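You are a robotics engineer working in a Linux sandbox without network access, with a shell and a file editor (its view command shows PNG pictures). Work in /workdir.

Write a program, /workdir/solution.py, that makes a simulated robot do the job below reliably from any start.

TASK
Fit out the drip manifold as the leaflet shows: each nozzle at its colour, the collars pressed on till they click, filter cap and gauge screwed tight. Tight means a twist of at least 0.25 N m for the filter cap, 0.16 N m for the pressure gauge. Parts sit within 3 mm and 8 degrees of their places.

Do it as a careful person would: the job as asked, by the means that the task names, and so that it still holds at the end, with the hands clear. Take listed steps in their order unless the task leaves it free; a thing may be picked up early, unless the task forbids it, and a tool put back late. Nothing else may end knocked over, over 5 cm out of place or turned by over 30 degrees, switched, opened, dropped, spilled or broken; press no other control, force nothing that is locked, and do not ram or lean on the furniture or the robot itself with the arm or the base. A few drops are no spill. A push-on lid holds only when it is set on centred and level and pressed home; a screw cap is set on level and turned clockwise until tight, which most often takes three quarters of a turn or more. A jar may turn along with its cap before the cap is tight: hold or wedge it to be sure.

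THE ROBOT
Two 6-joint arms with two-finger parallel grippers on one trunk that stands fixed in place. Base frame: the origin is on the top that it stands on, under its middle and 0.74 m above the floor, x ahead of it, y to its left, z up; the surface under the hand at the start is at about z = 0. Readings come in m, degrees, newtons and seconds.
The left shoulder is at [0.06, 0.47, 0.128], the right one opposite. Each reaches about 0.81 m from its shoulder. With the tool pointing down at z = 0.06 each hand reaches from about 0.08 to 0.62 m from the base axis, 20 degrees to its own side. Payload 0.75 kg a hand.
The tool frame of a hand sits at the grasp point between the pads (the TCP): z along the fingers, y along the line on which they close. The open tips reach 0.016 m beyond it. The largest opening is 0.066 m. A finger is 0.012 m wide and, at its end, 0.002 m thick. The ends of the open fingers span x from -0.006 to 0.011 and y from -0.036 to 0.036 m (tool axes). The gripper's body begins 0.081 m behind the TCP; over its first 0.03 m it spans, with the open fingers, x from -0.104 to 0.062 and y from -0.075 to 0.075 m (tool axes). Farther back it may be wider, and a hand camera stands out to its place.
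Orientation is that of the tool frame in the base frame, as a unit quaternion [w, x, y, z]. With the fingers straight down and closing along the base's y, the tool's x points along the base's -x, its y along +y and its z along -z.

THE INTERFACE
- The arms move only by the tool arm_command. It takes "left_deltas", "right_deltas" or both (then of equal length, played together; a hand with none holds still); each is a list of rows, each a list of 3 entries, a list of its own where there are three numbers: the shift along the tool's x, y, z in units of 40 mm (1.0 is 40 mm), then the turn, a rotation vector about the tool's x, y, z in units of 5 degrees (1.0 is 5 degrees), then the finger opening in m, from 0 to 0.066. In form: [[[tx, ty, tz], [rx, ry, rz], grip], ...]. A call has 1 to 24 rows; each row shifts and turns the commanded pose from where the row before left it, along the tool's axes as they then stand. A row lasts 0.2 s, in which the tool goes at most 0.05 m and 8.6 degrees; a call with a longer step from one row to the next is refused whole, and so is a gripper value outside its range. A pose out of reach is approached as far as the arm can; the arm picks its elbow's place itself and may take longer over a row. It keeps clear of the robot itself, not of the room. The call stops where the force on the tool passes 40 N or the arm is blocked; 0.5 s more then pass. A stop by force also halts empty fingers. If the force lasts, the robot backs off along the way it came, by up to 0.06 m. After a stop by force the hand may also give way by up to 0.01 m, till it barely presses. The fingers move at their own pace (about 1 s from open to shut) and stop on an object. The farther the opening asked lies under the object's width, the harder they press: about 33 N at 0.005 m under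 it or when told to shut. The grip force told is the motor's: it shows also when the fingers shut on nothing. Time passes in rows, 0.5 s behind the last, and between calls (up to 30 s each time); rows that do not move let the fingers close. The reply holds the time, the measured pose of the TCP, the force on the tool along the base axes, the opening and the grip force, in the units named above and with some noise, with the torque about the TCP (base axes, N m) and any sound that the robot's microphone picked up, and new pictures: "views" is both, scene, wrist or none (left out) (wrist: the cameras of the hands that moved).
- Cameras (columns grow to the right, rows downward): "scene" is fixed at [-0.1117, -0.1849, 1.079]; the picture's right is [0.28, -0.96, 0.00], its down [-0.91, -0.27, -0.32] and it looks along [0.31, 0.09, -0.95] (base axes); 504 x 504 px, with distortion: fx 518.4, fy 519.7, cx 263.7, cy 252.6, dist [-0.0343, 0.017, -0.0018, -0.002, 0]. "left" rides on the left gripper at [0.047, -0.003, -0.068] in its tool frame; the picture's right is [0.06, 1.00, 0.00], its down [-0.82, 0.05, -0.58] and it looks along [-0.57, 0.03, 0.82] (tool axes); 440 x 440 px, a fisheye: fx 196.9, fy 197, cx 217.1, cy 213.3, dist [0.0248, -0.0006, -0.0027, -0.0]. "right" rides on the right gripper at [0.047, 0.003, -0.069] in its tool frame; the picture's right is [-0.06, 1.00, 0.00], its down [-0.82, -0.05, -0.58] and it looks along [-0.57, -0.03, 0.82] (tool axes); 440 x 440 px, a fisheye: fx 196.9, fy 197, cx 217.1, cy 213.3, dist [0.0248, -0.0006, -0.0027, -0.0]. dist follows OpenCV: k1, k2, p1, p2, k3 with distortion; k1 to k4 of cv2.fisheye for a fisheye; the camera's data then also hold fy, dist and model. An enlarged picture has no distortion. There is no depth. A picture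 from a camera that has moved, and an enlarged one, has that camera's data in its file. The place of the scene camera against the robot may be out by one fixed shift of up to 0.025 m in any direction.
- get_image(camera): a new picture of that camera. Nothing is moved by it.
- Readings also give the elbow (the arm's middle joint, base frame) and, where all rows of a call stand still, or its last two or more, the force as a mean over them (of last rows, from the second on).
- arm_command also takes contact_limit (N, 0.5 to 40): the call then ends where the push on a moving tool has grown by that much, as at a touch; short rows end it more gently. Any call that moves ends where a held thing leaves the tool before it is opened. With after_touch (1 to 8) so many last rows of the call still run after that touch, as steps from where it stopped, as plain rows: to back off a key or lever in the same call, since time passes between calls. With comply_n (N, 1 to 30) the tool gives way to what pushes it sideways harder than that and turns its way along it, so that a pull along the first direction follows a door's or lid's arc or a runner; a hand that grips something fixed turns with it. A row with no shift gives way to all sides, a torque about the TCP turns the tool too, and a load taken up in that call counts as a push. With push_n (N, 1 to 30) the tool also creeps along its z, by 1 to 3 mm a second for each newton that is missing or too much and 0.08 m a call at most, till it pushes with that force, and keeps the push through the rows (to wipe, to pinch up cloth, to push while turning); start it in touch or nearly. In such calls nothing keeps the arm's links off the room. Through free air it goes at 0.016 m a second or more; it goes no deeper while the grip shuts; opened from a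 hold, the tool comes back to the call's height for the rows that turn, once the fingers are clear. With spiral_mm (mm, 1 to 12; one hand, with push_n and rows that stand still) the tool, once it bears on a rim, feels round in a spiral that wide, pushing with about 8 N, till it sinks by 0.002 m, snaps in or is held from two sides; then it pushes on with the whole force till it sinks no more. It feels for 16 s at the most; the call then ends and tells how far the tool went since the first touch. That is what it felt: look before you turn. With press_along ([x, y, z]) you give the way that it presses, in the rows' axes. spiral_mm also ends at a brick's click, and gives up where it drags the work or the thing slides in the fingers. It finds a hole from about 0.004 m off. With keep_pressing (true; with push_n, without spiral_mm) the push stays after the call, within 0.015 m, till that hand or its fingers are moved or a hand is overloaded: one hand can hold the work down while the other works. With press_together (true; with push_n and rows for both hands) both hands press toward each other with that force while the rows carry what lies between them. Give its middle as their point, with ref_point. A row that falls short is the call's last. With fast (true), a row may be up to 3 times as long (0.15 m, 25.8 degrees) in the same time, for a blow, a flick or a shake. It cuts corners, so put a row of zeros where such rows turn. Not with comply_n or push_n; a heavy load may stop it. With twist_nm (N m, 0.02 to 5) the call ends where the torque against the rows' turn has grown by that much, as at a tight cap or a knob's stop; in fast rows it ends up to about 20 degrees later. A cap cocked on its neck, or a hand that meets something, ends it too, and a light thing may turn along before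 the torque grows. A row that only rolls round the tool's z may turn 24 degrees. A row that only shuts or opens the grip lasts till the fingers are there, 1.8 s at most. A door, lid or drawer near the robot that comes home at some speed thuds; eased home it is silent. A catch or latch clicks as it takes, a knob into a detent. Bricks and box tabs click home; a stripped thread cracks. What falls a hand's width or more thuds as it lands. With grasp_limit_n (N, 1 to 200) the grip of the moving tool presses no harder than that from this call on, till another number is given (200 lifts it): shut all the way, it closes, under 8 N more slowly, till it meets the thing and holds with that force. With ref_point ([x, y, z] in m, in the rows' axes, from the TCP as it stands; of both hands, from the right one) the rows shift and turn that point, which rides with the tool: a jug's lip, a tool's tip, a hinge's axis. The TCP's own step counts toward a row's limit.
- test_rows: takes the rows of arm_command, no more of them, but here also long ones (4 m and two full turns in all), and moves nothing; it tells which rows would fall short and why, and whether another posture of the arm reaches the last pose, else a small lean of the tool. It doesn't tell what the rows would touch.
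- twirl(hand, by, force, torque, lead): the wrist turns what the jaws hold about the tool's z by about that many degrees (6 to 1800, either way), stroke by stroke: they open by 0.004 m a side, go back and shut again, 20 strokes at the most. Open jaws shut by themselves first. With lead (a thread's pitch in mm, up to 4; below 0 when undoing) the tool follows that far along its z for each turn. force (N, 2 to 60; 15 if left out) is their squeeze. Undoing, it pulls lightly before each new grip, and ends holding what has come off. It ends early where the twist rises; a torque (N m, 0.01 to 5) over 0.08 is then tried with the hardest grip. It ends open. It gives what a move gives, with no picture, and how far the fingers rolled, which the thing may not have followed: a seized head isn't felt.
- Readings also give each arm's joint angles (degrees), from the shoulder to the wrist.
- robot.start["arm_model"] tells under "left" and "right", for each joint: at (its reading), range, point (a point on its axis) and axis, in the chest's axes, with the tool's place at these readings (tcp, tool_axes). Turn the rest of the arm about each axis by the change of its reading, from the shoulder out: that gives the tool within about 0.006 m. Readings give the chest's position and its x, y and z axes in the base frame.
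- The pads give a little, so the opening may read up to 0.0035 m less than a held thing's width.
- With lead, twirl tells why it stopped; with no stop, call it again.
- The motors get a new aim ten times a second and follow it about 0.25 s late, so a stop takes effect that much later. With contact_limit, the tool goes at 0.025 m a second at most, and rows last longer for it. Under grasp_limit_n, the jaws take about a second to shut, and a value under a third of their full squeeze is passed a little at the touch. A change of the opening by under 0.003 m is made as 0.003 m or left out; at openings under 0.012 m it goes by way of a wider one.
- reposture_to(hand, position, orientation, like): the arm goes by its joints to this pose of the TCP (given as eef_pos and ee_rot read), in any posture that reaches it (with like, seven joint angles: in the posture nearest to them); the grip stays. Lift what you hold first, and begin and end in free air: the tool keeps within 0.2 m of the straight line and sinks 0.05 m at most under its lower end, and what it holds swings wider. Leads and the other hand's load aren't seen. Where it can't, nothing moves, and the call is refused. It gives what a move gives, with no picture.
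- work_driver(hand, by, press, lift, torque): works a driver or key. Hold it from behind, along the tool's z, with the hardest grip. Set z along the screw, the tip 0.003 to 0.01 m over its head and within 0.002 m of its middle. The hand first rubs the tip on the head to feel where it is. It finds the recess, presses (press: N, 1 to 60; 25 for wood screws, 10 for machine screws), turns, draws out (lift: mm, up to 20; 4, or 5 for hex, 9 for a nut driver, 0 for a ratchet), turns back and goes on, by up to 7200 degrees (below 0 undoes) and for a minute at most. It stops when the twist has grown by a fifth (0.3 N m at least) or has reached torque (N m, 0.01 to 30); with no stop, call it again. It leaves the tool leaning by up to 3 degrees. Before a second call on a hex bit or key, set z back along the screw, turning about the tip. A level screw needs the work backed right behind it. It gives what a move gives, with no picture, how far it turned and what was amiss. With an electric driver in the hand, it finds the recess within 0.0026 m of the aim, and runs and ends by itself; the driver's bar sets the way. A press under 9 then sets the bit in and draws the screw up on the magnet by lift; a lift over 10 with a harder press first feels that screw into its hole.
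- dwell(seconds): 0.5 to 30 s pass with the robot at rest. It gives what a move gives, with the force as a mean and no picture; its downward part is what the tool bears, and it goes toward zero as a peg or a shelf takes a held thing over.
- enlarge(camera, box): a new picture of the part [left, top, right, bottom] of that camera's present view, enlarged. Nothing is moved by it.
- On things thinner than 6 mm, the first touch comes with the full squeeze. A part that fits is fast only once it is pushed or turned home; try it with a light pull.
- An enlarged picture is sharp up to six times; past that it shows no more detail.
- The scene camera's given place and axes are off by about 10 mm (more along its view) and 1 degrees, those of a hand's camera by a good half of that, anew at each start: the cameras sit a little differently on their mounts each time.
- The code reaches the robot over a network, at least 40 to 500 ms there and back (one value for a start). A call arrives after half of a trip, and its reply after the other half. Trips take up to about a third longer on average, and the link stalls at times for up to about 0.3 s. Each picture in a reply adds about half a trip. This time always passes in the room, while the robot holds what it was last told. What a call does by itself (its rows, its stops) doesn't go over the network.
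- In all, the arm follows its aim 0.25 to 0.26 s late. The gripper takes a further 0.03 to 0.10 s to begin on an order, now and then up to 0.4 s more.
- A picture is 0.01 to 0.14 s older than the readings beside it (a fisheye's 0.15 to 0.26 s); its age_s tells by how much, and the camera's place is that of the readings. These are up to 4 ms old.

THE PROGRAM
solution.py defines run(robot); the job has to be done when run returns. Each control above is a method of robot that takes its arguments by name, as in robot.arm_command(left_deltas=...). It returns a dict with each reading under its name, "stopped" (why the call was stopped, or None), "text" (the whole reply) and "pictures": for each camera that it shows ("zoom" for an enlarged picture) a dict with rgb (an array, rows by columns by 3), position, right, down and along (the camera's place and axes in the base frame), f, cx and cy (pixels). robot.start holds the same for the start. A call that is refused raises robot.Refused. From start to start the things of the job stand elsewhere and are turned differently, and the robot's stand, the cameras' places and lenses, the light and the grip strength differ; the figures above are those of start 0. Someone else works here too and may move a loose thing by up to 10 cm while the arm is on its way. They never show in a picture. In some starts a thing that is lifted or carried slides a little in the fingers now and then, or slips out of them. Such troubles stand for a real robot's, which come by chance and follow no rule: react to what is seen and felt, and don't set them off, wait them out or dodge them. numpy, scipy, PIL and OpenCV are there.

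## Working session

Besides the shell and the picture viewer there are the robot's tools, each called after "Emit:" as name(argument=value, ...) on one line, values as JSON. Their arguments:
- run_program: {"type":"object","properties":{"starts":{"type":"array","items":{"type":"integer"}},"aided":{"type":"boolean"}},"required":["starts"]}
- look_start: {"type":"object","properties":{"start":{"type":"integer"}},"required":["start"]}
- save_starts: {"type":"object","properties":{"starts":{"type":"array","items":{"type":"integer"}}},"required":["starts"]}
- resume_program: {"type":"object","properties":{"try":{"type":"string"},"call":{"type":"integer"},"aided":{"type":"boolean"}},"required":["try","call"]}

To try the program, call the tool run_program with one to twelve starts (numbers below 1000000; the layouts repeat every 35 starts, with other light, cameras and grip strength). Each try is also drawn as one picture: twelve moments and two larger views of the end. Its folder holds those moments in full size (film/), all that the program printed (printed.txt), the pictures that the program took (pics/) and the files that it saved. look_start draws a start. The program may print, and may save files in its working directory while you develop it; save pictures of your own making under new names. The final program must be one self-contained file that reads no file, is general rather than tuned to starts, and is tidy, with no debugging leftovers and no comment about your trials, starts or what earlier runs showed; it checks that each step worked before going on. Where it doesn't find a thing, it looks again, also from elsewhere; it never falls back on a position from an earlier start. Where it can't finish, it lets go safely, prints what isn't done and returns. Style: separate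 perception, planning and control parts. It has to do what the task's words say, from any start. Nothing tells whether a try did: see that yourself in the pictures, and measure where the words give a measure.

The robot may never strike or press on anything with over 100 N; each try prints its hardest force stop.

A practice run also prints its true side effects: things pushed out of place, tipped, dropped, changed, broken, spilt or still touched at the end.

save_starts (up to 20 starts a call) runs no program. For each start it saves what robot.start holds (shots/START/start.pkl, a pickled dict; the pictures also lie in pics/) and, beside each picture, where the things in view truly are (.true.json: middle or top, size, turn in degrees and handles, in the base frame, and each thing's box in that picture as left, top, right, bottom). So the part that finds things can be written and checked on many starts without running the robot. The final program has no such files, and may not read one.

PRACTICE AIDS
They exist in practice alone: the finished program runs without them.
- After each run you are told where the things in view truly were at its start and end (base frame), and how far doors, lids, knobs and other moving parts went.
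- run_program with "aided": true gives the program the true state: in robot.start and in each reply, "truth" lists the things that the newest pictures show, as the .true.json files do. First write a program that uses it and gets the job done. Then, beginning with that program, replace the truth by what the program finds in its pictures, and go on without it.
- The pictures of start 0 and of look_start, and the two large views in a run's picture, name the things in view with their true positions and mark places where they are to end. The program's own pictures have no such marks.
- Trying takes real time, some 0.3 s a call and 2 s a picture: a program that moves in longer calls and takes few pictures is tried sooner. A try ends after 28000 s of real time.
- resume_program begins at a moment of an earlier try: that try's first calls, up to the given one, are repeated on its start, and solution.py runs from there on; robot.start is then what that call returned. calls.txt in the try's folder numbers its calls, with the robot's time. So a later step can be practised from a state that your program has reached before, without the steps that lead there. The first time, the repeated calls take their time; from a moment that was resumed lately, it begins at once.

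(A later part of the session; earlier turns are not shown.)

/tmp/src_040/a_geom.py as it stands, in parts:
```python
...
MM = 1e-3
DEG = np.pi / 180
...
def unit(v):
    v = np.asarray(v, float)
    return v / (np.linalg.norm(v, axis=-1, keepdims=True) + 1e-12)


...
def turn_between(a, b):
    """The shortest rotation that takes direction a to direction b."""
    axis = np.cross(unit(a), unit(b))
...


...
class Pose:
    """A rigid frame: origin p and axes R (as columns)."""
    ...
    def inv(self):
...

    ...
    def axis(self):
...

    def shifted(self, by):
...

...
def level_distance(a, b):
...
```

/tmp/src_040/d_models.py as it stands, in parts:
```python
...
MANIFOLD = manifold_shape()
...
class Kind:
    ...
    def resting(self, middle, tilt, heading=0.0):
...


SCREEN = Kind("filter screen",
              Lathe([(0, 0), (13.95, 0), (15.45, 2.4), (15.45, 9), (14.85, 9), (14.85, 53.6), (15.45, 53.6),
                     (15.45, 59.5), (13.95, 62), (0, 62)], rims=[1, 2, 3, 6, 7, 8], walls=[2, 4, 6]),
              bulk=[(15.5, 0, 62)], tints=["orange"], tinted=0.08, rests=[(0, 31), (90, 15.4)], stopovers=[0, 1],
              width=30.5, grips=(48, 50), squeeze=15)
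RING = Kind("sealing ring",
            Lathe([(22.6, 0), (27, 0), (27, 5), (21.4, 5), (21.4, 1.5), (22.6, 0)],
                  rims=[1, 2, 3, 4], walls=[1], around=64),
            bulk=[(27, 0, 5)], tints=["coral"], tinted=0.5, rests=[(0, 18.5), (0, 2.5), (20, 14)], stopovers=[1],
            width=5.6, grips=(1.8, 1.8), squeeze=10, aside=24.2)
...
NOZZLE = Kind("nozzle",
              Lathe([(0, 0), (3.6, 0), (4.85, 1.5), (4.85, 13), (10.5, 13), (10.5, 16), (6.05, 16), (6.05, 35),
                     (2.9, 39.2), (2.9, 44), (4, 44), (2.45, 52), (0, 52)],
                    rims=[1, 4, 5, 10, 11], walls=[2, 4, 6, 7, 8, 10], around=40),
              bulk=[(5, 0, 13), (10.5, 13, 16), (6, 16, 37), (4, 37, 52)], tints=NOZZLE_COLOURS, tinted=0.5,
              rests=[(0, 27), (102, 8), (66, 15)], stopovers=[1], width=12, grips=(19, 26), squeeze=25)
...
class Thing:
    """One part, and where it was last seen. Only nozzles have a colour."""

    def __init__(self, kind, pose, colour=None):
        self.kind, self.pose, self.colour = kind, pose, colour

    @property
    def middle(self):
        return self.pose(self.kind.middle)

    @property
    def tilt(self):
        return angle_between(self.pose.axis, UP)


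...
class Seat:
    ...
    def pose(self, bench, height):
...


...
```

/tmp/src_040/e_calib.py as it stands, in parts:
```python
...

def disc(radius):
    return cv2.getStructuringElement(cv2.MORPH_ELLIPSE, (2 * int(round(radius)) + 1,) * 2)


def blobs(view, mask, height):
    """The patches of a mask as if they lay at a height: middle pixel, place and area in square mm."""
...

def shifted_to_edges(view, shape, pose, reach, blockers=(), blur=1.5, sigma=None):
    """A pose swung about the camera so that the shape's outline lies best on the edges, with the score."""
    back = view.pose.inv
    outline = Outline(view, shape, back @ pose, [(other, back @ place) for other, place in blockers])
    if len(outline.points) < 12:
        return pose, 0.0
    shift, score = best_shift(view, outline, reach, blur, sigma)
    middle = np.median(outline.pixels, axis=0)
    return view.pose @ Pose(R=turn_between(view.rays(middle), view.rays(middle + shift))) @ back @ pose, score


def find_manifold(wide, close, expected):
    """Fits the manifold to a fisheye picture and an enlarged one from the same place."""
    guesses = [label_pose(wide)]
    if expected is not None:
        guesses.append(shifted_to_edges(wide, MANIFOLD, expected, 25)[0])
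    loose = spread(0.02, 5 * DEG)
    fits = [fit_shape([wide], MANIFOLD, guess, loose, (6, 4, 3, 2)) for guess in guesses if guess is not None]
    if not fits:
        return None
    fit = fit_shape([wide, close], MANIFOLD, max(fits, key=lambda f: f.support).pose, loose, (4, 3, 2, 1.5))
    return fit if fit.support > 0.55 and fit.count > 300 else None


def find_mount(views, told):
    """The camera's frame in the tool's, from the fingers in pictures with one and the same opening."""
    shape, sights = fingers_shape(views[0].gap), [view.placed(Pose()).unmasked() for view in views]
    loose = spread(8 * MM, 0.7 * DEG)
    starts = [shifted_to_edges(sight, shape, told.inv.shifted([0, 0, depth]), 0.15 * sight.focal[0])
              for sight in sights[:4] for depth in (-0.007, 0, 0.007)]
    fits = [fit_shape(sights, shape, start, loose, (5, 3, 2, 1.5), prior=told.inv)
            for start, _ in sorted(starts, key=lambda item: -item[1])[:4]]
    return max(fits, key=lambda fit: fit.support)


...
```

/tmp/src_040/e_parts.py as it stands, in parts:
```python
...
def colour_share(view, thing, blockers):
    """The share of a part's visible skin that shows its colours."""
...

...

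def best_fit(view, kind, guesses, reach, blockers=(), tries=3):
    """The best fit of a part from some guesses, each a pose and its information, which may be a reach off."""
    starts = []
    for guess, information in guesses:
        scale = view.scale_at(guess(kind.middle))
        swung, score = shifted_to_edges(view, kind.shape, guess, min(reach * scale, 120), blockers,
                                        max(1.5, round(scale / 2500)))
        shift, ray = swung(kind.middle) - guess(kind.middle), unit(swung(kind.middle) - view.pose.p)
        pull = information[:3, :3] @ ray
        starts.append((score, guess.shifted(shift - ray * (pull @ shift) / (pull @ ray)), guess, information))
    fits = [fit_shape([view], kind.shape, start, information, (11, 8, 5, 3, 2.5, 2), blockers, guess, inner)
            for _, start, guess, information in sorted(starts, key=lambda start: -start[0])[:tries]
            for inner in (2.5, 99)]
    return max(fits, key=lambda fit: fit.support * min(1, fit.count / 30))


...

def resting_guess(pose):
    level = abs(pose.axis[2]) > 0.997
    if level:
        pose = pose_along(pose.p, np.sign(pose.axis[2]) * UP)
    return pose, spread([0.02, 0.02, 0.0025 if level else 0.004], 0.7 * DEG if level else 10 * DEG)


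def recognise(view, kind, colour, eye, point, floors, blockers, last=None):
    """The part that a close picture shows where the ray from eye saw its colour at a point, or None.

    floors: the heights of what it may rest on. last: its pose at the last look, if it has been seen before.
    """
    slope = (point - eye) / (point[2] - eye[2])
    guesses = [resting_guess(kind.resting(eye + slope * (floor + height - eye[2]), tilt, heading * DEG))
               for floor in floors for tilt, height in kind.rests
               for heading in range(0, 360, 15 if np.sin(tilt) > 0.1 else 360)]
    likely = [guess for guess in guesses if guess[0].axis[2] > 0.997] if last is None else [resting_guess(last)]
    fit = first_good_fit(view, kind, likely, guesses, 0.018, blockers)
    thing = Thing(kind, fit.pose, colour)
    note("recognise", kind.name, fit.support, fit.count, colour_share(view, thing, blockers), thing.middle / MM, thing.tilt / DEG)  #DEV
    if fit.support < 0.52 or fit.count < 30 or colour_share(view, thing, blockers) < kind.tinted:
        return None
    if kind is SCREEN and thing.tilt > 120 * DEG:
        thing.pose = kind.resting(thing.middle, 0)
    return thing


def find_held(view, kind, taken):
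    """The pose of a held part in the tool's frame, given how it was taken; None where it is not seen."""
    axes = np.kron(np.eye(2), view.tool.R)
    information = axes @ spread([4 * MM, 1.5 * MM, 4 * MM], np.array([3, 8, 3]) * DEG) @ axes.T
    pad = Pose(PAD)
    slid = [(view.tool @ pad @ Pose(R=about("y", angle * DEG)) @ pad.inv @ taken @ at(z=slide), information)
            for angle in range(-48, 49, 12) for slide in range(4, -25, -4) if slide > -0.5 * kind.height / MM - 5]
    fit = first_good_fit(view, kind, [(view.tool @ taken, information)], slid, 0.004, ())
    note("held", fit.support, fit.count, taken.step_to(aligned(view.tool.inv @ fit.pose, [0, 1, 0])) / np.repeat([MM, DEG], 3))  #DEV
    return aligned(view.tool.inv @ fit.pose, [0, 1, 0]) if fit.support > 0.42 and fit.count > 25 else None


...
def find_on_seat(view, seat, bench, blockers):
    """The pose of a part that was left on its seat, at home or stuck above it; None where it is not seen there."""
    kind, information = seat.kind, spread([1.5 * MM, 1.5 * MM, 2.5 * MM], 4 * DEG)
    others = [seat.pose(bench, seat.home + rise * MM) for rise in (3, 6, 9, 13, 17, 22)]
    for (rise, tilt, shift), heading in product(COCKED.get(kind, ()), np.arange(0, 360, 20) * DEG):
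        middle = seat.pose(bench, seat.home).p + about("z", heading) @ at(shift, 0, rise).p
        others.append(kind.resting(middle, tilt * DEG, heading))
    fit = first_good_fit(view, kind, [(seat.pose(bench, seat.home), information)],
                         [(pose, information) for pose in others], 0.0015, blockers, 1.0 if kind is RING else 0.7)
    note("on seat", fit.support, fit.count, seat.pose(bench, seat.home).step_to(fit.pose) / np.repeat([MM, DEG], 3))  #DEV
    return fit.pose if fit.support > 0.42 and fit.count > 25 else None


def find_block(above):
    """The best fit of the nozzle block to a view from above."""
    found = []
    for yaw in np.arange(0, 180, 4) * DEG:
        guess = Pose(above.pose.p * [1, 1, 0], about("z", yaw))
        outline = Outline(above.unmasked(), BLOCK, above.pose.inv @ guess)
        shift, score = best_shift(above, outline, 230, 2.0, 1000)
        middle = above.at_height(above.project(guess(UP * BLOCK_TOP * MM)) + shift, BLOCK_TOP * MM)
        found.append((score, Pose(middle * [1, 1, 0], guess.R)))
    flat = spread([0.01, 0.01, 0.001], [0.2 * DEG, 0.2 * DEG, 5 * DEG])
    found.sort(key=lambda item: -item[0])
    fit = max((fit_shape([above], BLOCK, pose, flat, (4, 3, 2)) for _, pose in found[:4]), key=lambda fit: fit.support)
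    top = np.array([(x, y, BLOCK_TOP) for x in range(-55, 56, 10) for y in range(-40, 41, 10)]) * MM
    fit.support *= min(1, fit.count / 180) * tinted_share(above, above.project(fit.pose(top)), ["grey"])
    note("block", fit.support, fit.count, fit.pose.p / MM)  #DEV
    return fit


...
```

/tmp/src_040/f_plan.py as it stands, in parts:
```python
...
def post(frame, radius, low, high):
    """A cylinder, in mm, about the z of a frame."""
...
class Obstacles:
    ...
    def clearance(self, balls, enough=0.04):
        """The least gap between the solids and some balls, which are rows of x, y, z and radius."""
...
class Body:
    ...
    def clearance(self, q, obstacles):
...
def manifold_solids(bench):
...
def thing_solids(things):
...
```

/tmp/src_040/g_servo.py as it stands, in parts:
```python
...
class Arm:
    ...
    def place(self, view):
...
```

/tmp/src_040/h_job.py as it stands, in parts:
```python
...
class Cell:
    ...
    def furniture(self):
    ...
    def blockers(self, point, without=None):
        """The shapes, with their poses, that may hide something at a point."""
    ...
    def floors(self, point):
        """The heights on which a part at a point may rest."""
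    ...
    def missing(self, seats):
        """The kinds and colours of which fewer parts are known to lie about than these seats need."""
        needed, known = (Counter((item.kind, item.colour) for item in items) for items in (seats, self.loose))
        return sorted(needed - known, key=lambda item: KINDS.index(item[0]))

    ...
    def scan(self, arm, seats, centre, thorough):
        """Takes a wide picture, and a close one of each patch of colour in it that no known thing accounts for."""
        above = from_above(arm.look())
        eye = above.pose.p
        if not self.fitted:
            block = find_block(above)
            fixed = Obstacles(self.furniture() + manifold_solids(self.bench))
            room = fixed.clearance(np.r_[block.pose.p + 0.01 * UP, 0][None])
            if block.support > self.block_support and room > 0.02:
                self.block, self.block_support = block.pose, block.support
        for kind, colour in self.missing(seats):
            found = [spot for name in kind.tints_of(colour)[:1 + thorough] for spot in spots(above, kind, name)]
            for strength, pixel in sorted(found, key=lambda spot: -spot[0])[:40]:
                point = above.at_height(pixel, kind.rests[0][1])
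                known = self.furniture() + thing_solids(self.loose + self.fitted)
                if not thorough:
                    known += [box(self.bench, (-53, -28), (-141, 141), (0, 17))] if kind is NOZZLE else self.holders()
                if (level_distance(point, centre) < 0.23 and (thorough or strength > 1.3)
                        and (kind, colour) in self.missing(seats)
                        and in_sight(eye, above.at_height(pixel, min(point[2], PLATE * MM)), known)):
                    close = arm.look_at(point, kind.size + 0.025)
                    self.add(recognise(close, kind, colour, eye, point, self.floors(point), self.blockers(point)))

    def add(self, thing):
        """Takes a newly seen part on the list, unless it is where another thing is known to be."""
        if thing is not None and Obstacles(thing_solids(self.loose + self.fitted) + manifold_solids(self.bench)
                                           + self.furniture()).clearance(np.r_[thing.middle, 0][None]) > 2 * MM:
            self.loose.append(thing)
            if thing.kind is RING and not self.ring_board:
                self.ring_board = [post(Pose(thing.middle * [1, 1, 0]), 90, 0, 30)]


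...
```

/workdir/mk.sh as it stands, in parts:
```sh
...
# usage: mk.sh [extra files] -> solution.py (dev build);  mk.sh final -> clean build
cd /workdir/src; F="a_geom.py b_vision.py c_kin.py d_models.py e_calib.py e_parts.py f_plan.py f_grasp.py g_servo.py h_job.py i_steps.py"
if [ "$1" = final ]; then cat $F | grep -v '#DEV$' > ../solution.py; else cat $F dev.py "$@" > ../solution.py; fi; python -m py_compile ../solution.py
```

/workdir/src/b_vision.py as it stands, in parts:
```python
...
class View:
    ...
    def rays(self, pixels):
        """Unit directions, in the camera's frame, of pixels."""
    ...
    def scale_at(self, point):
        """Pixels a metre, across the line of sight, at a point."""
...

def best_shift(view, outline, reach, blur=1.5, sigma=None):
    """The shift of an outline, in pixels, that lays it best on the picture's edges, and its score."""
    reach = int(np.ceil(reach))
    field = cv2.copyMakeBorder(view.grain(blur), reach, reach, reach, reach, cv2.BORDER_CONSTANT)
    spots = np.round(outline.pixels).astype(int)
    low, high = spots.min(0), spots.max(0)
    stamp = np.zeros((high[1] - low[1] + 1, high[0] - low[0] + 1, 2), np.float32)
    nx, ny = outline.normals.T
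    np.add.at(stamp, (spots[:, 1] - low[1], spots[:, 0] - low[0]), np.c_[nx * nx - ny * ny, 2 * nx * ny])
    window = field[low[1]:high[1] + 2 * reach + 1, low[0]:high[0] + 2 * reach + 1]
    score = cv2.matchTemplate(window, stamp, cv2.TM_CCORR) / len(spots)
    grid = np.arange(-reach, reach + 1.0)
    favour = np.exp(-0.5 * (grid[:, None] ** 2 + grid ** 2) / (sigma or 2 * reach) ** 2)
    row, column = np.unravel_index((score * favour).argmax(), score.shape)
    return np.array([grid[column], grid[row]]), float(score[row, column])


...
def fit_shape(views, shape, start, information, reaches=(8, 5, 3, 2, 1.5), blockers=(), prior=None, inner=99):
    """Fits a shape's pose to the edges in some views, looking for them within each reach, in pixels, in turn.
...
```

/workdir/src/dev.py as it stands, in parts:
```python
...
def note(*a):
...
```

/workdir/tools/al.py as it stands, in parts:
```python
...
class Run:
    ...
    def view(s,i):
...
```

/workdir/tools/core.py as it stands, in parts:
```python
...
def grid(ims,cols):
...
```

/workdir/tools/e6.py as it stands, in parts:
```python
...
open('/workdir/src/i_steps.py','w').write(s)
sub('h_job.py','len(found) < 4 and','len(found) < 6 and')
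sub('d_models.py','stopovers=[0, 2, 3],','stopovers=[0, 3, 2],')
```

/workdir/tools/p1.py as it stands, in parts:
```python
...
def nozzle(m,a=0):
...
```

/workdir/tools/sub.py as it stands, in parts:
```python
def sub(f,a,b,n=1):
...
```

```bash
cd /workdir/tools && cat sub.py && cat > /tmp/ed1.py <<'EOF'
exec(open('/workdir/tools/sub.py').read())
sub('b_vision.py','''def best_shift(view, outline, reach, blur=1.5, sigma=None):
    """The shift of an outline, in pixels, that lays it best on the picture's edges, and its score."""''',
'''def best_shifts(view, outline, reach, blur=1.5, sigma=None, peaks=1):
    """Some shifts of an outline, in pixels, that lay it on the picture's edges, the best first, each with its score."""''')
sub('b_vision.py','''    favour = np.exp(-0.5 * (grid[:, None] ** 2 + grid ** 2) / (sigma or 2 * reach) ** 2)
    row, column = np.unravel_index((score * favour).argmax(), score.shape)
    return np.array([grid[column], grid[row]]), float(score[row, column])
''','''    favoured = score * np.exp(-0.5 * (grid[:, None] ** 2 + grid ** 2) / (sigma or 2 * reach) ** 2)
    rows, columns = np.nonzero(favoured >= cv2.dilate(favoured, disc(8)))
    order = np.argsort(-favoured[rows, columns], kind="stable")[:peaks]
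    return [(grid[[column, row]], float(score[row, column])) for row, column in zip(rows[order], columns[order])]
''')
sub('e_calib.py','''def disc(radius):
    return cv2.getStructuringElement(cv2.MORPH_ELLIPSE, (2 * int(round(radius)) + 1,) * 2)


''','')
sub('b_vision.py','''def best_shifts(''','''def disc(radius):
    return cv2.getStructuringElement(cv2.MORPH_ELLIPSE, (2 * int(round(radius)) + 1,) * 2)


def best_shifts(''')
sub('e_calib.py','''def shifted_to_edges(view, shape, pose, reach, blockers=(), blur=1.5, sigma=None):
    """A pose swung about the camera so that the shape's outline lies best on the edges, with the score."""''',
'''def shifted_to_edges(view, shape, pose, reach, blockers=(), blur=1.5, peaks=1):
    """Some ways to swing a pose about the camera so that the shape's outline lies on edges: (pose, score) for each."""''')
sub('e_calib.py','''        return pose, 0.0
    shift, score = best_shift(view, outline, reach, blur, sigma)
    middle = np.median(outline.pixels, axis=0)
    return view.pose @ Pose(R=turn_between(view.rays(middle), view.rays(middle + shift))) @ back @ pose, score
''','''        return [(pose, 0.0)]
    middle = np.median(outline.pixels, axis=0)
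    return [(view.pose @ Pose(R=turn_between(view.rays(middle), view.rays(middle + shift))) @ back @ pose, score)
            for shift, score in best_shifts(view, outline, reach, blur, peaks=peaks)]
''')
sub('e_calib.py','''        guesses.append(shifted_to_edges(wide, MANIFOLD, expected, 25)[0])''','''        guesses += [pose for pose, _ in shifted_to_edges(wide, MANIFOLD, expected, 25)]''')
sub('e_calib.py','''told.inv.shifted([0, 0, depth]), 0.15 * sight.focal[0])
''','''told.inv.shifted([0, 0, depth]), 0.15 * sight.focal[0])[0]
''')
sub('e_parts.py','''        shift, score = best_shift(above, outline, 230, 2.0, 1000)''','''        shift, score = best_shifts(above, outline, 230, 2.0, 1000)[0]''')
s=open('/workdir/src/e_parts.py').read()
a=s.index('def best_fit('); b=s.index('def resting_guess(')
s=s[:a]+'''def part_fits(view, kind, guesses, reach, blockers, tries, peaks=1):
    """Fits of a part from the most promising of some guesses: each a pose, up to a reach off, and its information."""
    starts = []
    for guess, information in guesses:
        scale = view.scale_at(guess(kind.middle))
        for swung, score in shifted_to_edges(view, kind.shape, guess, min(reach * scale, 120), blockers,
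                                             max(1.5, round(scale / 2500)), peaks):
            shift, ray = swung(kind.middle) - guess(kind.middle), unit(swung(kind.middle) - view.pose.p)
            pull = information[:3, :3] @ ray
            starts.append((score, guess.shifted(shift - ray * (pull @ shift) / (pull @ ray)), guess, information))
    return [fit_shape([view], kind.shape, start, information, (11, 8, 5, 3, 2.5, 2), blockers, guess, inner)
            for _, start, guess, information in sorted(starts, key=lambda start: -start[0])[:tries]
            for inner in (2.5, 99)]


def first_good_fit(view, kind, likely, others, reach, blockers, sure=0.7):
    """Fits the likely guess, and the others only where the support of that is less than sure."""
    def best(guesses):
        return max(part_fits(view, kind, guesses, reach, blockers, 5),
                   key=lambda fit: fit.support * min(1, fit.count / 30))

    fit = best([likely])
    other = best(others) if fit.support < sure else fit
    return other if other.support > fit.support + 0.04 else fit


'''+s[b:]
a=s.index("    likely = [guess for guess in guesses if guess[0].axis"); b=s.index('def find_held(')
s=s[:a]+'''    likely = [guess for guess in guesses if guess[0].axis[2] > 0.997] if last is None else [resting_guess(last)]
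    found = []
    for batch, peaks in ((likely, 3), (guesses, 1)):
        if all(thing.merit < 0.7 for thing in found):
            things = [as_thing(fit, kind, colour) for fit in part_fits(view, kind, batch, 0.018, blockers, 5, peaks)]
            note("fits", kind.name, [(round(t.merit, 2), round(t.tilt / DEG)) for t in things])  #DEV
            found += [thing for thing in things
                      if thing.merit > 0.5 and colour_share(view, thing, blockers) >= kind.tinted]
    thing = max(found, key=lambda thing: thing.merit, default=None)
    if thing is not None and kind is SCREEN and thing.tilt > 120 * DEG:
        thing.pose = kind.resting(thing.middle, 0)
    note("recognise", kind.name, *((thing.merit, thing.middle / MM, thing.tilt / DEG) if thing else ()))  #DEV
    return thing


'''+s[b:]
s=s.replace('''def recognise(view''','''def as_thing(fit, kind, colour):
    """The part that a fit stands for. One that seems to have fallen over needs more support, unless it is a nozzle."""
    fallen = kind is not NOZZLE and abs(fit.pose.axis[2]) < np.cos(10 * DEG)
    return Thing(kind, fit.pose, colour, fit.support * min(1, fit.count / 70) - 0.12 * fallen)


def recognise(view''')
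s=s.replace('first_good_fit(view, kind, [(view.tool @ taken, information)], slid','first_good_fit(view, kind, (view.tool @ taken, information), slid')
s=s.replace('first_good_fit(view, kind, [(seat.pose(bench, seat.home), information)],','first_good_fit(view, kind, (seat.pose(bench, seat.home), information),')
open('/workdir/src/e_parts.py','w').write(s)
sub('d_models.py','''    """One part, and where it was last seen. Only nozzles have a colour."""

    def __init__(self, kind, pose, colour=None):
        self.kind, self.pose, self.colour = kind, pose, colour
''','''    """One part, where it was last seen, and the merit of that sighting. Only nozzles have a colour."""

    def __init__(self, kind, pose, colour=None, merit=1.0):
        self.kind, self.pose, self.colour, self.merit = kind, pose, colour, merit
        self.misses = 0                 # how often it could not be taken

    @property
    def trust(self):
        return self.merit - 0.15 * self.misses

    @property
    def sure(self):
        return self.trust > 0.6
''')
EOF
cp -r ../src /tmp/src_ctx8_start; python /tmp/ed1.py && cd .. && ./mk.sh && grep -n "best_shift\|best_fit\|shifted_to_edges" src/*.py; grep -n "def thing_solids" -A14 src/f_plan.py; grep -n "def in_sight" -A10 src/*.py; grep -n "class Obstacles" -A40 src/f_plan.py
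```

```text
def sub(f,a,b,n=1):
    p='/workdir/src/'+f; s=open(p).read(); assert s.count(a)>=1,(f,a); assert n!=1 or s.count(a)==1,(f,a,s.count(a)); open(p,'w').write(s.replace(a,b))
src/b_vision.py:264:def best_shifts(view, outline, reach, blur=1.5, sigma=None, peaks=1):
src/e_calib.py:72:def shifted_to_edges(view, shape, pose, reach, blockers=(), blur=1.5, peaks=1):
src/e_calib.py:80:            for shift, score in best_shifts(view, outline, reach, blur, peaks=peaks)]
src/e_calib.py:87:        guesses += [pose for pose, _ in shifted_to_edges(wide, MANIFOLD, expected, 25)]
src/e_calib.py:100:    starts = [shifted_to_edges(sight, shape, told.inv.shifted([0, 0, depth]), 0.15 * sight.focal[0])[0]
src/e_parts.py:74:        for swung, score in shifted_to_edges(view, kind.shape, guess, min(reach * scale, 120), blockers,
src/e_parts.py:171:        shift, score = best_shifts(above, outline, 230, 2.0, 1000)[0]
src/x_do.py:13:    sc=v.scale_at(pose(k.middle)); P=shifted_to_edges(v,k.shape,pose,min(reach*sc,110),blockers,blur=2.5)[0]
193:def thing_solids(things):
194-    return [post(thing.pose, *bulk) for thing in things for bulk in thing.kind.bulk]
195-
196-
197-def in_sight(eye, point, solids):
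198-    """Whether the line from an eye to a point passes all the solids."""
199-    return Obstacles(solids).clearance(balls_along(0.85 * eye + 0.15 * point, point, 4 * MM)) > 0
src/f_plan.py:197:def in_sight(eye, point, solids):
src/f_plan.py-198-    """Whether the line from an eye to a point passes all the solids."""
src/f_plan.py-199-    return Obstacles(solids).clearance(balls_along(0.85 * eye + 0.15 * point, point, 4 * MM)) > 0
25:class Obstacles:
26-    def __init__(self, solids):
27-        backs = [solid.pose.inv for solid in solids]
28-        self.turns, self.shifts = np.array([b.R.T for b in backs]), np.array([b.p for b in backs])[:, None]
29-        self.halves = np.array([solid.half for solid in solids])[:, None]
30-        self.radii = np.array([solid.radius for solid in solids])[:, None]
31-
32-    def _distances(self, points, which):
33-        over = np.abs(points @ self.turns[which] + self.shifts[which]) - self.halves[which]
34-
35-        def joined(a, b):
36-            return np.hypot(np.maximum(a, 0), np.maximum(b, 0)) + np.minimum(np.maximum(a, b), 0)
37-        return joined(joined(over[..., 0], over[..., 1]) - self.radii[which], over[..., 2])
38-
39-    def clearance(self, balls, enough=0.04):
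40-        """The least gap between the solids and some balls, which are rows of x, y, z and radius."""
41-        middle = balls[:, :3].mean(0)
42-        size = (np.linalg.norm(balls[:, :3] - middle, axis=1) + balls[:, 3]).max()
43-        near = np.flatnonzero(self._distances(middle[None], slice(None))[:, 0] < size + enough)
44-        return min(enough, (self._distances(balls[:, :3], near) - balls[:, 3]).min()) if len(near) else enough
45-
46-
47-def balls_along(a, b, radius):
48-    count = int(np.ceil(np.linalg.norm(np.subtract(b, a)) / (0.8 * radius))) + 1
49-    return np.c_[np.linspace(a, b, count), np.full(count, radius)]
50-
51-
52-# Behind the fingers: the rail, the wrist, the hand's camera and the housing opposite to it.
53-HAND_BALLS = np.vstack([balls_along((x, -68, -93), (x, 68, -93), 20) for x in (-13, 13)]
54-                       + [balls_along((0, 0, -115), (0, 0, -200), 44), balls_along((52, 0, -74), (28, 0, -84), 17)]
55-                       + [balls_along((x, -9, z), (x, 9, z), 24)
56-                          for x, z in ((-60, -112), (-86, -102), (-84, -128))]) * MM
57-NO_LOAD = np.zeros((0, 4))
58-CRUISE = 0.085                  # no loose part is as tall as this
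59-
60-
61-class Body:
62-    """An arm as balls, with its fingers at some opening and with what it carries (balls in the tool's frame)."""
63-
64-    def __init__(self, linkage, gap, load=NO_LOAD):
65-        self.linkage = linkage
```

```bash
cd /workdir/tools && cat > /tmp/ed2.py <<'EOF'
exec(open('/workdir/tools/sub.py').read())
sub('h_job.py','''        """The kinds and colours of which fewer parts are known to lie about than these seats need."""
        needed, known = (Counter((item.kind, item.colour) for item in items) for items in (seats, self.loose))
''','''        """The kinds and colours of which fewer parts surely lie about than these seats need."""
        needed = Counter((seat.kind, seat.colour) for seat in seats)
        known = Counter((thing.kind, thing.colour) for thing in self.loose if thing.sure)
''')
sub('h_job.py','''                known = self.furniture() + thing_solids(self.loose + self.fitted)
''','''                others = [thing for thing in self.loose if thing.sure and (thing.kind is kind or not thorough)]
                known = self.furniture() + thing_solids(others + self.fitted)
''')
sub('h_job.py','''                    self.add(recognise(close, kind, colour, eye, point, self.floors(point), self.blockers(point)))

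    def add(self, thing):
        """Takes a newly seen part on the list, unless it is where another thing is known to be."""
        if thing is not None and Obstacles(thing_solids(self.loose + self.fitted) + manifold_solids(self.bench)
                                           + self.furniture()).clearance(np.r_[thing.middle, 0][None]) > 2 * MM:
            self.loose.append(thing)
            if thing.kind is RING and not self.ring_board:
                self.ring_board = [post(Pose(thing.middle * [1, 1, 0]), 90, 0, 30)]
''','''                    thing = recognise(close, kind, colour, eye, point, self.floors(point), self.blockers(point))
                    if thing is not None:
                        self.add(thing, thorough)

    def add(self, thing, thorough):
        """Takes a newly seen part on the list, unless something more credible is known to be in its place.

        A sure find of a thorough search also wins against parts of other kinds: it is the one that was lacking.
        """
        rivals = [other for other in self.loose
                  if inside(thing.middle, thing_solids([other])) or inside(other.middle, thing_solids([thing]))]
        thing.misses = max((other.misses for other in rivals if other.kind is thing.kind), default=0)
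        if (all(thing.trust > other.trust or thorough and thing.sure and other.kind is not thing.kind
                for other in rivals)
                and not inside(thing.middle, thing_solids(self.fitted) + manifold_solids(self.bench) + self.furniture())):
            self.loose = [other for other in self.loose if other not in rivals] + [thing]
            if thing.kind is RING and not self.ring_board:
                self.ring_board = [post(Pose(thing.middle * [1, 1, 0]), 90, 0, 30)]

    def doubt(self, thing, misses):
        """Counts misses against a part. After many, all that was believed of its surroundings is forgotten."""
        thing.misses += misses
        if thing.misses >= 4:
            self.loose = [other for other in self.loose if level_distance(other.middle, thing.middle) > 0.08]
''')
sub('f_plan.py','''def in_sight(''','''def inside(point, solids):
    return Obstacles(solids).clearance(np.r_[point, 2 * MM][None]) < 0


def in_sight(''')
EOF
python /tmp/ed2.py; cat ../src/f_grasp.py; cat ../src/g_servo.py
```

```text
# ----------------------------------------------------------------------------
# Planning: looks, grasps and ways of setting down
# ----------------------------------------------------------------------------

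YAWS = np.arange(-180, 180, 10) * DEG
LEANS = np.arange(-168, 181, 12) * DEG        # of the tool against a part's axis


def posture_cost(q, last):
    """Stretched arms and joints near their ends are less exact, folded ones may meet themselves; ways take time."""
    room = np.minimum(q - JOINT_LOW, JOINT_HIGH - q)
    elbow = 2 * max(0, 1 - q[2] / (60 * DEG)) + max(0, q[2] - 146 * DEG) / (3 * DEG)
    return np.maximum(0, 1 - room / (15 * DEG)).sum() + elbow + 0.3 * abs(q[3]) + 0.1 * np.abs(q - last).sum()


def slant_cost(angle):
    return (angle / (35 * DEG)) ** 2


def shun_cost(tool, shunned):
    """What has failed once is tried from another side the next time."""
    turns = [np.linalg.norm(tool.step_to(other)[3:]) for other in shunned if level_distance(tool.p, other.p) < 0.03]
    return sum(4 * max(0, 1 - turn / (45 * DEG)) for turn in turns)


def rate_poses(body, tools, obstacles, last, least):
    """The cost of working at a row of tool poses, or None where one is out of reach or too close to something."""
    joints, gap = [body.linkage.inverse(tool) for tool in tools], 1.0
    if not all(within_limits(q, 4 * DEG) for q in joints) or np.ptp(joints, axis=0).max() > 0.8:
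        return None
    for q in joints:
        gap = min(gap, body.clearance(q, obstacles))
        if gap < least:
            return None
    return posture_cost(joints[0], last) + 3 * max(0, 1 - gap / 0.012) ** 2


def cheapest(options):
    """The one of least cost among (cost, ...) tuples and Nones, or None."""
    return min(filter(None, options), key=lambda option: option[0], default=None)


def plan_look(linkage, mount, sight, point, distance, obstacles, last, shunned):
    """The tool pose, as (cost, pose), for a steep view with a point at some distance on a camera's line of sight."""
    body, found = Body(linkage, OPEN), []
    for lean in np.array([-15, 0, 15, 30]) * DEG:
        for yaw in YAWS[::2]:
            axes = tool_axes(yaw, lean)
            way = axes @ mount.R @ sight
            tool = Pose(point - distance * way - axes @ mount.p, axes)
            cost = rate_poses(body, [tool], obstacles, last, 0.025)
            if cost is not None:
                same_side = sum(2.0 for other in shunned if other.R[:, 0] @ axes[:, 0] > 0.5)
                found.append((cost + 3 * angle_between(way, -UP) + same_side, tool))
    return cheapest(found)


def load_balls(kind, held):
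    """A part, at a pose in the tool's frame, as balls."""
    rim = np.array([(np.cos(a), np.sin(a), 0) for a in np.arange(10) * np.pi / 5])
    points = np.vstack([rim * radius + UP * z for radius, low, high in kind.bulk for z in (low, high)]) * MM
    return np.c_[held(points), np.zeros(len(points))]


def level_frame(pose):
    """A part's frame with a level y; one that stands nearly on end is taken to do so."""
    if abs(pose.axis[2]) > np.cos(5 * DEG):
        return pose_along(pose.p, np.sign(pose.axis[2]) * UP)
    return aligned(pose, np.cross(UP, pose.axis))


def grasp_pose(kind, yaw, lean):
    """The tool's pose in a part's frame. Parts that are screwed on lie on the tool's own axis."""
    beyond_axis = max(3.5 * MM, 0.15 * kind.width)
    pad = PAD * [0 if kind in SCREWED and lean == 0 else 1, 0, 1] + [0, kind.aside, -beyond_axis * abs(np.sin(lean))]
    from_end, from_side = STEM_GRIPS if kind is NOZZLE and abs(lean) > 100 * DEG else kind.grips
    axes = tool_axes(yaw, lean)
    height = from_side + (from_end - from_side) * (1 - abs(np.sin(lean)))
    return Pose(UP * height - axes @ pad, axes)


class Grasp:
    """The tool's pose in a part's level frame, the fingers' opening, and how far back they are clear of the part."""

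    def __init__(self, pose, opening, back):
        self.pose, self.opening, self.back = pose, opening, back


def plan_grasp(linkage, thing, lean, obstacles, last, shunned):
    """The best grasp with a given lean, as (cost, Grasp), or None."""
    kind, frame, found = thing.kind, level_frame(thing.pose), []
    frame = frame.shifted(max(0, -frame(kind.skin)[:, 2].min()) * UP)           # no part lies below the table's top
    for spare in (0.014, 0.008):
        opening = min(kind.width + spare, OPEN)
        body = Body(linkage, opening)
        for yaw in YAWS:
            pose = grasp_pose(kind, yaw, lean)
            tool = frame @ pose
            if abs(tool.R[2, 1]) > 0.2 or tool.axis[2] > -0.3:
                continue
            back = TIP - pose.inv(kind.skin)[:, 2].min() + 0.008
            row = [tool, tool @ Pose(-back / 2 * UP), tool @ Pose(-(back + 0.015) * UP), tool.shifted(0.03 * UP)]
            cost = rate_poses(body, row, obstacles, last, 1.2 * MM)
            if cost is not None:
                cost += slant_cost(angle_between(tool.axis, -UP)) + 6 * abs(tool.R[2, 1]) + shun_cost(tool, shunned)
                found.append((cost + 80 * (0.014 - spare), Grasp(pose, opening, back)))
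    return cheapest(found)


class Goal:
    """Where a part may be put: any of some poses, come at from a rise above. To wind it on, the wrist needs room."""

    def __init__(self, poses, rise, winding=False):
        self.poses, self.rise, self.winding = poses, rise, winding
        self.tilt = angle_between(poses[0].axis, UP)


def seat_goal(seat, bench):
    place = seat.pose(bench, seat.landing)
    return Goal([place @ Pose(R=about("z", yaw)) for yaw in YAWS], seat.gates[0] - seat.landing + 0.026,
                seat.twist is not None)


def table_goal(kind, spot, rest, headings=YAWS, drop=0.0):
    tilt, height = rest
    poses = [kind.resting(spot + UP * (height + drop), tilt, heading) for heading in headings]
    return Goal(poses + [pose @ Pose(R=about("z", np.pi)) for pose in poses if tilt], 0.025)


def plan_placing(linkage, kind, held, goal, obstacles, last, shunned=()):
    """The best of a goal's poses for a held part, as (cost, pose), or None."""
    body, found = Body(linkage, min(kind.width + 0.008, OPEN)), []
    for pose in goal.poses:
        tool = pose @ held.inv
        if abs(tool.R[2, 1]) > 0.25:
            continue
        row = [tool, tool.shifted(goal.rise / 2 * UP), tool.shifted((goal.rise + 0.01) * UP)]
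        cost = rate_poses(body, row, obstacles, last, 0.8 * MM)
        if cost is not None and not (goal.winding and linkage.sign * linkage.inverse(tool)[5] > 0):
            found.append((cost + slant_cost(angle_between(tool.axis, -UP)) + shun_cost(tool, shunned), pose))
    return cheapest(found)


def plan_move(linkage, thing, goal, here, there, last, shunned):
    """The best grasp that lets a thing be taken among the obstacles here and put at a goal among those there."""
    def least(lean):
        return slant_cost(thing.tilt - abs(lean)) + slant_cost(goal.tilt - abs(lean))

    best = None
    for lean in [0.0] if goal.winding else sorted(LEANS, key=least):
        slant = max(abs(thing.tilt - abs(lean)), abs(goal.tilt - abs(lean)))
        if slant > 86 * DEG or best and least(lean) + 1.5 > best[0]:
            continue
        grasp = plan_grasp(linkage, thing, lean, here, last, shunned)
        placing = grasp and plan_placing(linkage, thing.kind, grasp_pose(thing.kind, 0, lean).inv, goal, there, last)
        if placing:
            best = cheapest([best, (grasp[0] + placing[0], grasp[1])])
    return best


# ----------------------------------------------------------------------------
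# Control: driving the arms
# ----------------------------------------------------------------------------

SEATED = 3.5 * MM               # a part that is held up no higher than this over its place has arrived


class Setback(Exception):
    """A step did not go as planned; the job goes on with a fresh look."""


TROUBLE = (Setback, ValueError, ArithmeticError, cv2.error)         # the last three come from fits that break down


class Link:
    """The connection to the robot; it keeps the newest readings and counts the clicks that were heard."""

    def __init__(self, robot):
        self.robot = robot
        self.readings = robot.start
        self.clicks = 0

    def call(self, name, **arguments):
        try:
            reply = getattr(self.robot, name)(**arguments)
        except self.robot.Refused as refusal:
            raise Setback(f"the robot refused a call ({refusal})") from refusal
        if "left_eef_pos" in reply:
            self.readings = reply
        self.clicks += any(sound in str(reply.get("heard")) for sound in ("snap", "click"))
        if "out of reach" in reply["text"]: note("!! short", [v for k, v in reply.items() if "out of reach" in k][0][:90])  #DEV
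        if reply.get("heard") or reply.get("stopped"): note("!!", reply.get("heard"), str(reply.get("stopped"))[:110])  #DEV
        return reply


class Arm:
    """One arm, driven in true joint angles, with the sag and the friction of its joints made up for."""

    SAG = np.array([0, -0.13, -0.09, -0.35, -0.3, 0]) * DEG              # per N m of weight
    FRICTION = np.array([0.1, 0.2, 0.03, 0.04, 0.05, 0.2]) * DEG
    FRICTION_PER_LOAD = np.array([0, 0.055, 0.05, 0.1, 0.1, 0]) * DEG
    YIELD = 0.7                                         # the share of a press that arrives at the fingers
    NUDGE = np.array([0, 0, 0, 0, 0, 1.5]) * DEG        # a small correction is taken up only along with a larger step

    def __init__(self, link, side):
        self.link, self.side = link, side
        self.nominal = Linkage(side, link.robot.start)
        self.linkage = Linkage(side, link.robot.start)          # with its foot where it truly is
        self.offsets = np.zeros(6)                  # true joint angles less the read ones
        self.lens = View(link.robot.start["pictures"][side])
        self.told_mount = self.read_tool().inv @ self.lens.pose
        self.mount = self.told_mount                # the camera in the tool's frame
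        self.opening = OPEN
        self.aim = None
        self.guess_aim(sagged=True)

    def reading(self, name):
        return np.array(self.link.readings[f"{self.side}_{name}"], float)

    def read_tool(self):
        w, x, y, z = self.reading("ee_rot")
        return Pose(self.reading("eef_pos"), Rotation.from_quat([x, y, z, w]).as_matrix())

    def rough_joints(self):
        return np.delete(self.reading("joint angles"), 2) * DEG

    def read_joints(self, q=None, tool=None):
        """The read joint angles, made finer with the read pose of the tool."""
        if q is None:
            q, tool = self.rough_joints(), self.read_tool()
        weights = np.repeat([1 / (0.06 * MM), 1 / (0.04 * DEG)], 3)
        slope = np.vstack([self.linkage.jacobian(q) * weights[:, None], np.eye(6) / (0.06 * DEG)])
        miss = np.r_[self.nominal.forward(q).step_to(tool) * weights, np.zeros(6)]
        return q + np.linalg.lstsq(slope, miss, rcond=None)[0]

    @property
    def joints(self):
        return self.read_joints() + self.offsets

    @property
    def tool(self):
        return self.linkage.forward(self.joints)

    @property
    def gap(self):
        return float(self.reading("finger_gap"))

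    def look(self, box=None):
        """A picture from this hand's camera, enlarged to a box if one is given, placed as truly as is known."""
        if box is None:
            view = View(self.link.call("get_image", camera=self.side)["pictures"][self.side])
        else:
            box = np.clip(np.round(box), 0, len(self.lens.rgb)).astype(int).tolist()
            view = View(self.link.call("enlarge", camera=self.side, box=box)["pictures"]["zoom"])
        view.told, view.joints, view.gap = view.pose, self.rough_joints(), self.gap
        return self.place(view)

    def look_at(self, points, radius):
        """An enlarged picture of all that lies within a radius of some points."""
        lens = self.lens.placed(self.tool @ self.mount)
        points = np.atleast_2d(points)
        pixels, sizes = lens.project(points), np.array([[radius * lens.scale_at(point)] for point in points])
        low, high = (pixels - sizes).min(0), (pixels + sizes).max(0)
        middle, half = np.clip((low + high) / 2, 45, len(lens.rgb) - 45), np.clip(np.max(high - low) / 2, 36, 130)
        return self.look(np.r_[middle - half, middle + half])

    def place(self, view):
        view.joints = self.read_joints(view.joints, view.told @ self.told_mount.inv)
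        view.tool = self.linkage.forward(view.joints + self.offsets)
        view.pose = view.tool @ self.mount
        hide_fingers(view, self.mount)
        return view

    def guess_aim(self, sagged):
        """Takes up the commanded pose afresh after the robot has changed it by itself."""
        q = self.read_joints()
        self.aim = q + self.SAG * self.linkage.weight(q) * (1.0 if sagged else 0.6)

    def _aim_for(self, q, way, load=0.0):
        weight = self.linkage.weight(q) + load
        friction = self.FRICTION + self.FRICTION_PER_LOAD * np.abs(weight)
        return q - self.offsets + self.SAG * weight + way * friction

    def _send(self, aims, **options):
        """Plays commanded joint angles, one set a row, and returns the last reply."""
        poses, fine = [self.linkage.forward(self.aim)], []
        for aim in aims:
            before = fine[-1] if fine else self.aim
            step = poses[-1].step_to(self.linkage.forward(aim))
            parts = int(np.ceil(max(np.linalg.norm(step[:3]) / 0.046, np.linalg.norm(step[3:]) / (8 * DEG), 1)))
            for part in range(1, parts + 1):
                fine.append(before + (aim - before) * part / parts)
                poses.append(self.linkage.forward(fine[-1]))
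        steps = [a.inv @ b for a, b in zip(poses, poses[1:])]
        rows = [[(s.p / 0.04).tolist(), (turn_vector(s.R) / (5 * DEG)).tolist(), self.opening] for s in steps]
        for first in range(0, len(rows), 24):
            reply = self.link.call("arm_command", **{f"{self.side}_deltas": rows[first:first + 24]}, **options)
            self.aim = fine[min(first + 24, len(fine)) - 1]
            if reply["stopped"]:
                self.guess_aim(sagged=False)
                break
            if "out of reach" in reply["text"]:
                self.guess_aim(sagged=True)
        return reply

    def drive(self, path, learn=True, **options):
        """Follows true joint angles, one set a row, and comes to rest. Returns why it was stopped, if it was."""
        start = self.joints
        way, turned_at, aims = np.zeros(6), start.copy(), []
        for before, q in zip([start] + list(path), path):
            if not aims:
                moves = np.abs(np.array(path) - start).max(0) > 0.025 * DEG
                way = np.sign(path[min(3, len(path) - 1)] - start) * moves
            reverses = (q - before) * way < -0.01 * DEG
            way, turned_at = np.where(reverses, -way, way), np.where(reverses, before, turned_at)
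            aims.append(self._aim_for(q, way))
        last = aims[-1]
        aims[-1] = last - self.NUDGE * (way[5] or 1)
        aims += [last] * 3 + [self._aim_for(path[-1], 0.2 * way)]
        stopped = self._send(aims, **options)["stopped"]
        if learn and not stopped:
            self._learn(path[-1], way)
        return stopped

    def _learn(self, target, way):
        """What a moved joint has missed is taken as an error in the idea of its command."""
        moved = (way != 0) & (np.arange(6) < 5)
        self.aim = self.aim + 0.7 * moved * np.clip(self.joints - target, -1.5 * DEG, 1.5 * DEG)

    def line_to(self, target, pace=0.03):
        """Joint angles along the straight way to a tool pose, eased at both ends; pace is metres a row."""
        here = self.tool
        step = here.step_to(target)
        rows = int(np.ceil(1.5 * max(np.linalg.norm(step[:3]), 0.25 * np.linalg.norm(step[3:])) / pace)) + 1
        shares = 0.5 - 0.5 * np.cos(np.pi * np.arange(1, rows + 1) / rows)
        path = [self.linkage.inverse(here.nudged(share * step)) for share in shares]
        if any(q is None for q in path):
            raise Setback("a straight move is out of reach")
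        return list(np.unwrap([self.joints] + path, axis=0)[1:])

    def miss(self, target, point=PAD):
        """How far a point that rides with the tool is from where the target pose would have it."""
        return target(point) - self.tool(point)

    def trimmed(self, q, target, point):
        """Joint angles in which the wrist, having the least friction, takes up the point's sideways miss."""
        tool, centres, axes = self.linkage.frames(q)
        slope = np.cross(axes[3:5], tool(point) - centres[3:5]).T[:2]
        bend = np.linalg.solve(slope.T @ slope + 0.02 ** 2 * np.eye(2), slope.T @ (target(point) - tool(point))[:2])
        return q + np.r_[0, 0, 0, bend * (np.abs(bend) > 0.04 * DEG), 0]

    def go(self, target, pace=0.015):
        """Goes straight to a tool pose through free air."""
        stopped = self.drive(self.line_to(target, pace))
        if stopped:
            raise Setback(stopped)

    def centre(self, target, point=PAD, tolerance=0.5 * MM):
        """Brings a point that rides with the tool straight over or under its place in the target pose."""
        for _ in range(6):
            miss = np.linalg.norm(self.miss(target, point)[:2])
            if miss < tolerance:
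                break
            if miss > 3 * MM or angle_between(self.tool.axis, target.axis) > 1.2 * DEG:
                self.go(target)
            else:
                self.drive([self.trimmed(self.joints, target, point)])

    def advance(self, shift, target=None, point=PAD, **options):
        """A short, slow step; with a target, the point is kept over its place in that pose."""
        start, end = self.joints, self.line_to(self.tool.shifted(shift))[-1]
        if target is not None:
            end = self.trimmed(end, target, point)
        rows = int(np.linalg.norm(shift) / (3 * MM)) + 2
        return self.drive(list(np.linspace(start, end, rows + 1)[1:]), **options)

    def settle(self, target, tolerance):
        """Takes the fingertips the last few millimetres to a pose at which they may touch something."""
        for _ in range(3):
            if np.linalg.norm(self.miss(target)) > tolerance:
                self.advance(self.miss(target), target, learn=False)

    def sink(self, target, gates, point=PAD, feel=True):
        """Lowers a point that rides with the tool to its place in a target pose, centring it over each gate's height.

        Where a held part is stopped on the way, it may feel round for the opening. Returns the height that is left.
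        """
        floor = target(point)[2]
        for gate in gates:
            above = target.shifted((gate + 0.006 - floor) * UP)
            self.go(above, 0.008)
            self.centre(above, point, 0.5 * MM if gate == gates[-1] else 1 * MM)
        height, free, slow = -self.miss(target, point)[2], self.reading("wrist_force")[2], 0
        circles = [1.2 * MM, 2 * MM, 1.6 * MM, 2.6 * MM] * feel
        trace = []  #DEV
        while height > 0.8 * MM and slow < 3:
            step = min(0.004 if floor + height > gates[-1] - 0.006 else 0.007, height + 0.5 * MM)
            stopped = self.advance(-step * UP, target, point, learn=floor + height - step > gates[-1])
            before, height = height, -self.miss(target, point)[2]
            trace.append(f"{height / MM:.1f}({np.hypot(*self.miss(target, point)[:2]) / MM:.1f},{self.reading('wrist_force')[2] - free:.0f})")  #DEV
            if stopped or before - height < 0.3 * step:
                slow += 3 if stopped or self.reading("wrist_force")[2] - free > 5 else 1
            while slow >= 2 and height > SEATED and circles and self.holding:
                self.stir(target, point, circles.pop(0))
                before, height = height, -self.miss(target, point)[2]
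                trace.append(f"o{height / MM:.1f}({np.hypot(*self.miss(target, point)[:2]) / MM:.1f},{self.reading('wrist_force')[2] - free:.0f})")  #DEV
                slow *= before - height < 1.2 * MM
        note("sink", " ".join(trace))  #DEV
        return height

    def probe(self, target, gates, point):
        """Sinks a part whose blunt rim does not slide at places round a target, till it goes all the way in.

        Returns the height that is left, and the shift at which that was reached.
        """
        tried = []
        for shift in [np.zeros(3)] + [2.6 * MM * about("z", angle * DEG)[0] for angle in (0, 120, 240, 60, 180, 300)]:
            tried.append((self.sink(target.shifted(shift), gates[-1:] if tried else gates, point, feel=False), shift))
            if tried[-1][0] < 1 * MM or not self.holding:
                return tried[-1]
        shift = min(tried, key=lambda item: item[0] + 0.3 * np.linalg.norm(item[1]))[1]
        return self.sink(target.shifted(shift), gates[-1:], point, feel=False), shift

    def stir(self, target, point, radius):
        """Moves a point that rides with the tool in a circle round its place, bearing down lightly."""
        low = self.line_to(self.tool.shifted(-2.5 * MM * UP))[-1]
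        circle = [target.shifted(radius * about("z", angle)[0]) for angle in np.arange(15) * np.pi / 6]
        self.drive([self.trimmed(low, place, point) for place in circle + [target]], learn=False)

    def press(self, force, point, give=2 * MM):
        """Presses a point that rides with the tool straight down with about this force, and eases off again."""
        start, end = self.joints, self.line_to(self.tool.shifted(-give * UP))[-1]
        tool, centres, axes = self.linkage.frames(start)
        load = np.cross(axes, tool(point) - centres) @ (force / self.YIELD * UP)
        way = np.sign(end - start) * [0, 1, 1, 0, 1, 0]
        shares = np.r_[np.linspace(0, 1, int(force / 4) + 3), 1, 1]
        reply = self._send([self._aim_for(start + share * (end - start), way, share * load) for share in shares])
        note("press", force, self.reading("wrist_force"), self.tool(point) / MM)  #DEV
        self._send([self._aim_for(self.joints, 0 * way, share * load) for share in (0.5, 0.15, 0.05)
                    if not reply["stopped"] or share < 0.1])

    @property
    def roll_angle(self):
        """The wrist's roll, counted clockwise as seen along the fingers."""
        return self.linkage.sign * self.read_joints()[5]

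    def roll(self, angle, pace=23 * DEG, **options):
        """Rolls the hand about its own axis, by at most pace a row. Returns why it was stopped, if it was."""
        count = int(abs(angle) / pace) + 1
        row = [[0, 0, 0], [0, 0, float(angle / count / (5 * DEG))], self.opening]
        for first in range(0, count, 24):
            rows = {f"{self.side}_deltas": [row] * min(24, count - first)}
            stopped = self.link.call("arm_command", **rows, **options)["stopped"]
            if stopped:
                break
        self.aim = self.aim + np.r_[np.zeros(5), self.linkage.sign * angle]
        if stopped:
            self.guess_aim(sagged=False)
        return stopped

    def set_fingers(self, opening, force=200):
        """Opens or shuts the fingers and waits till they stand."""
        self.opening = float(np.clip(opening, 0, OPEN))
        for _ in range(4):
            before = self.gap
            self._send([self.aim] * 2, grasp_limit_n=force)
            if abs(self.gap - before) < 0.3 * MM or abs(self.gap - self.opening) < 1 * MM:
                break

    @property
    def holding(self):
        return self.opening == 0 and self.gap > 1.2 * MM

    def grips(self, kind):
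        """Whether the fingers have shut on something as wide as a part is where it is meant to be held."""
        return self.holding and -0.006 < self.gap - kind.width < 0.004
```

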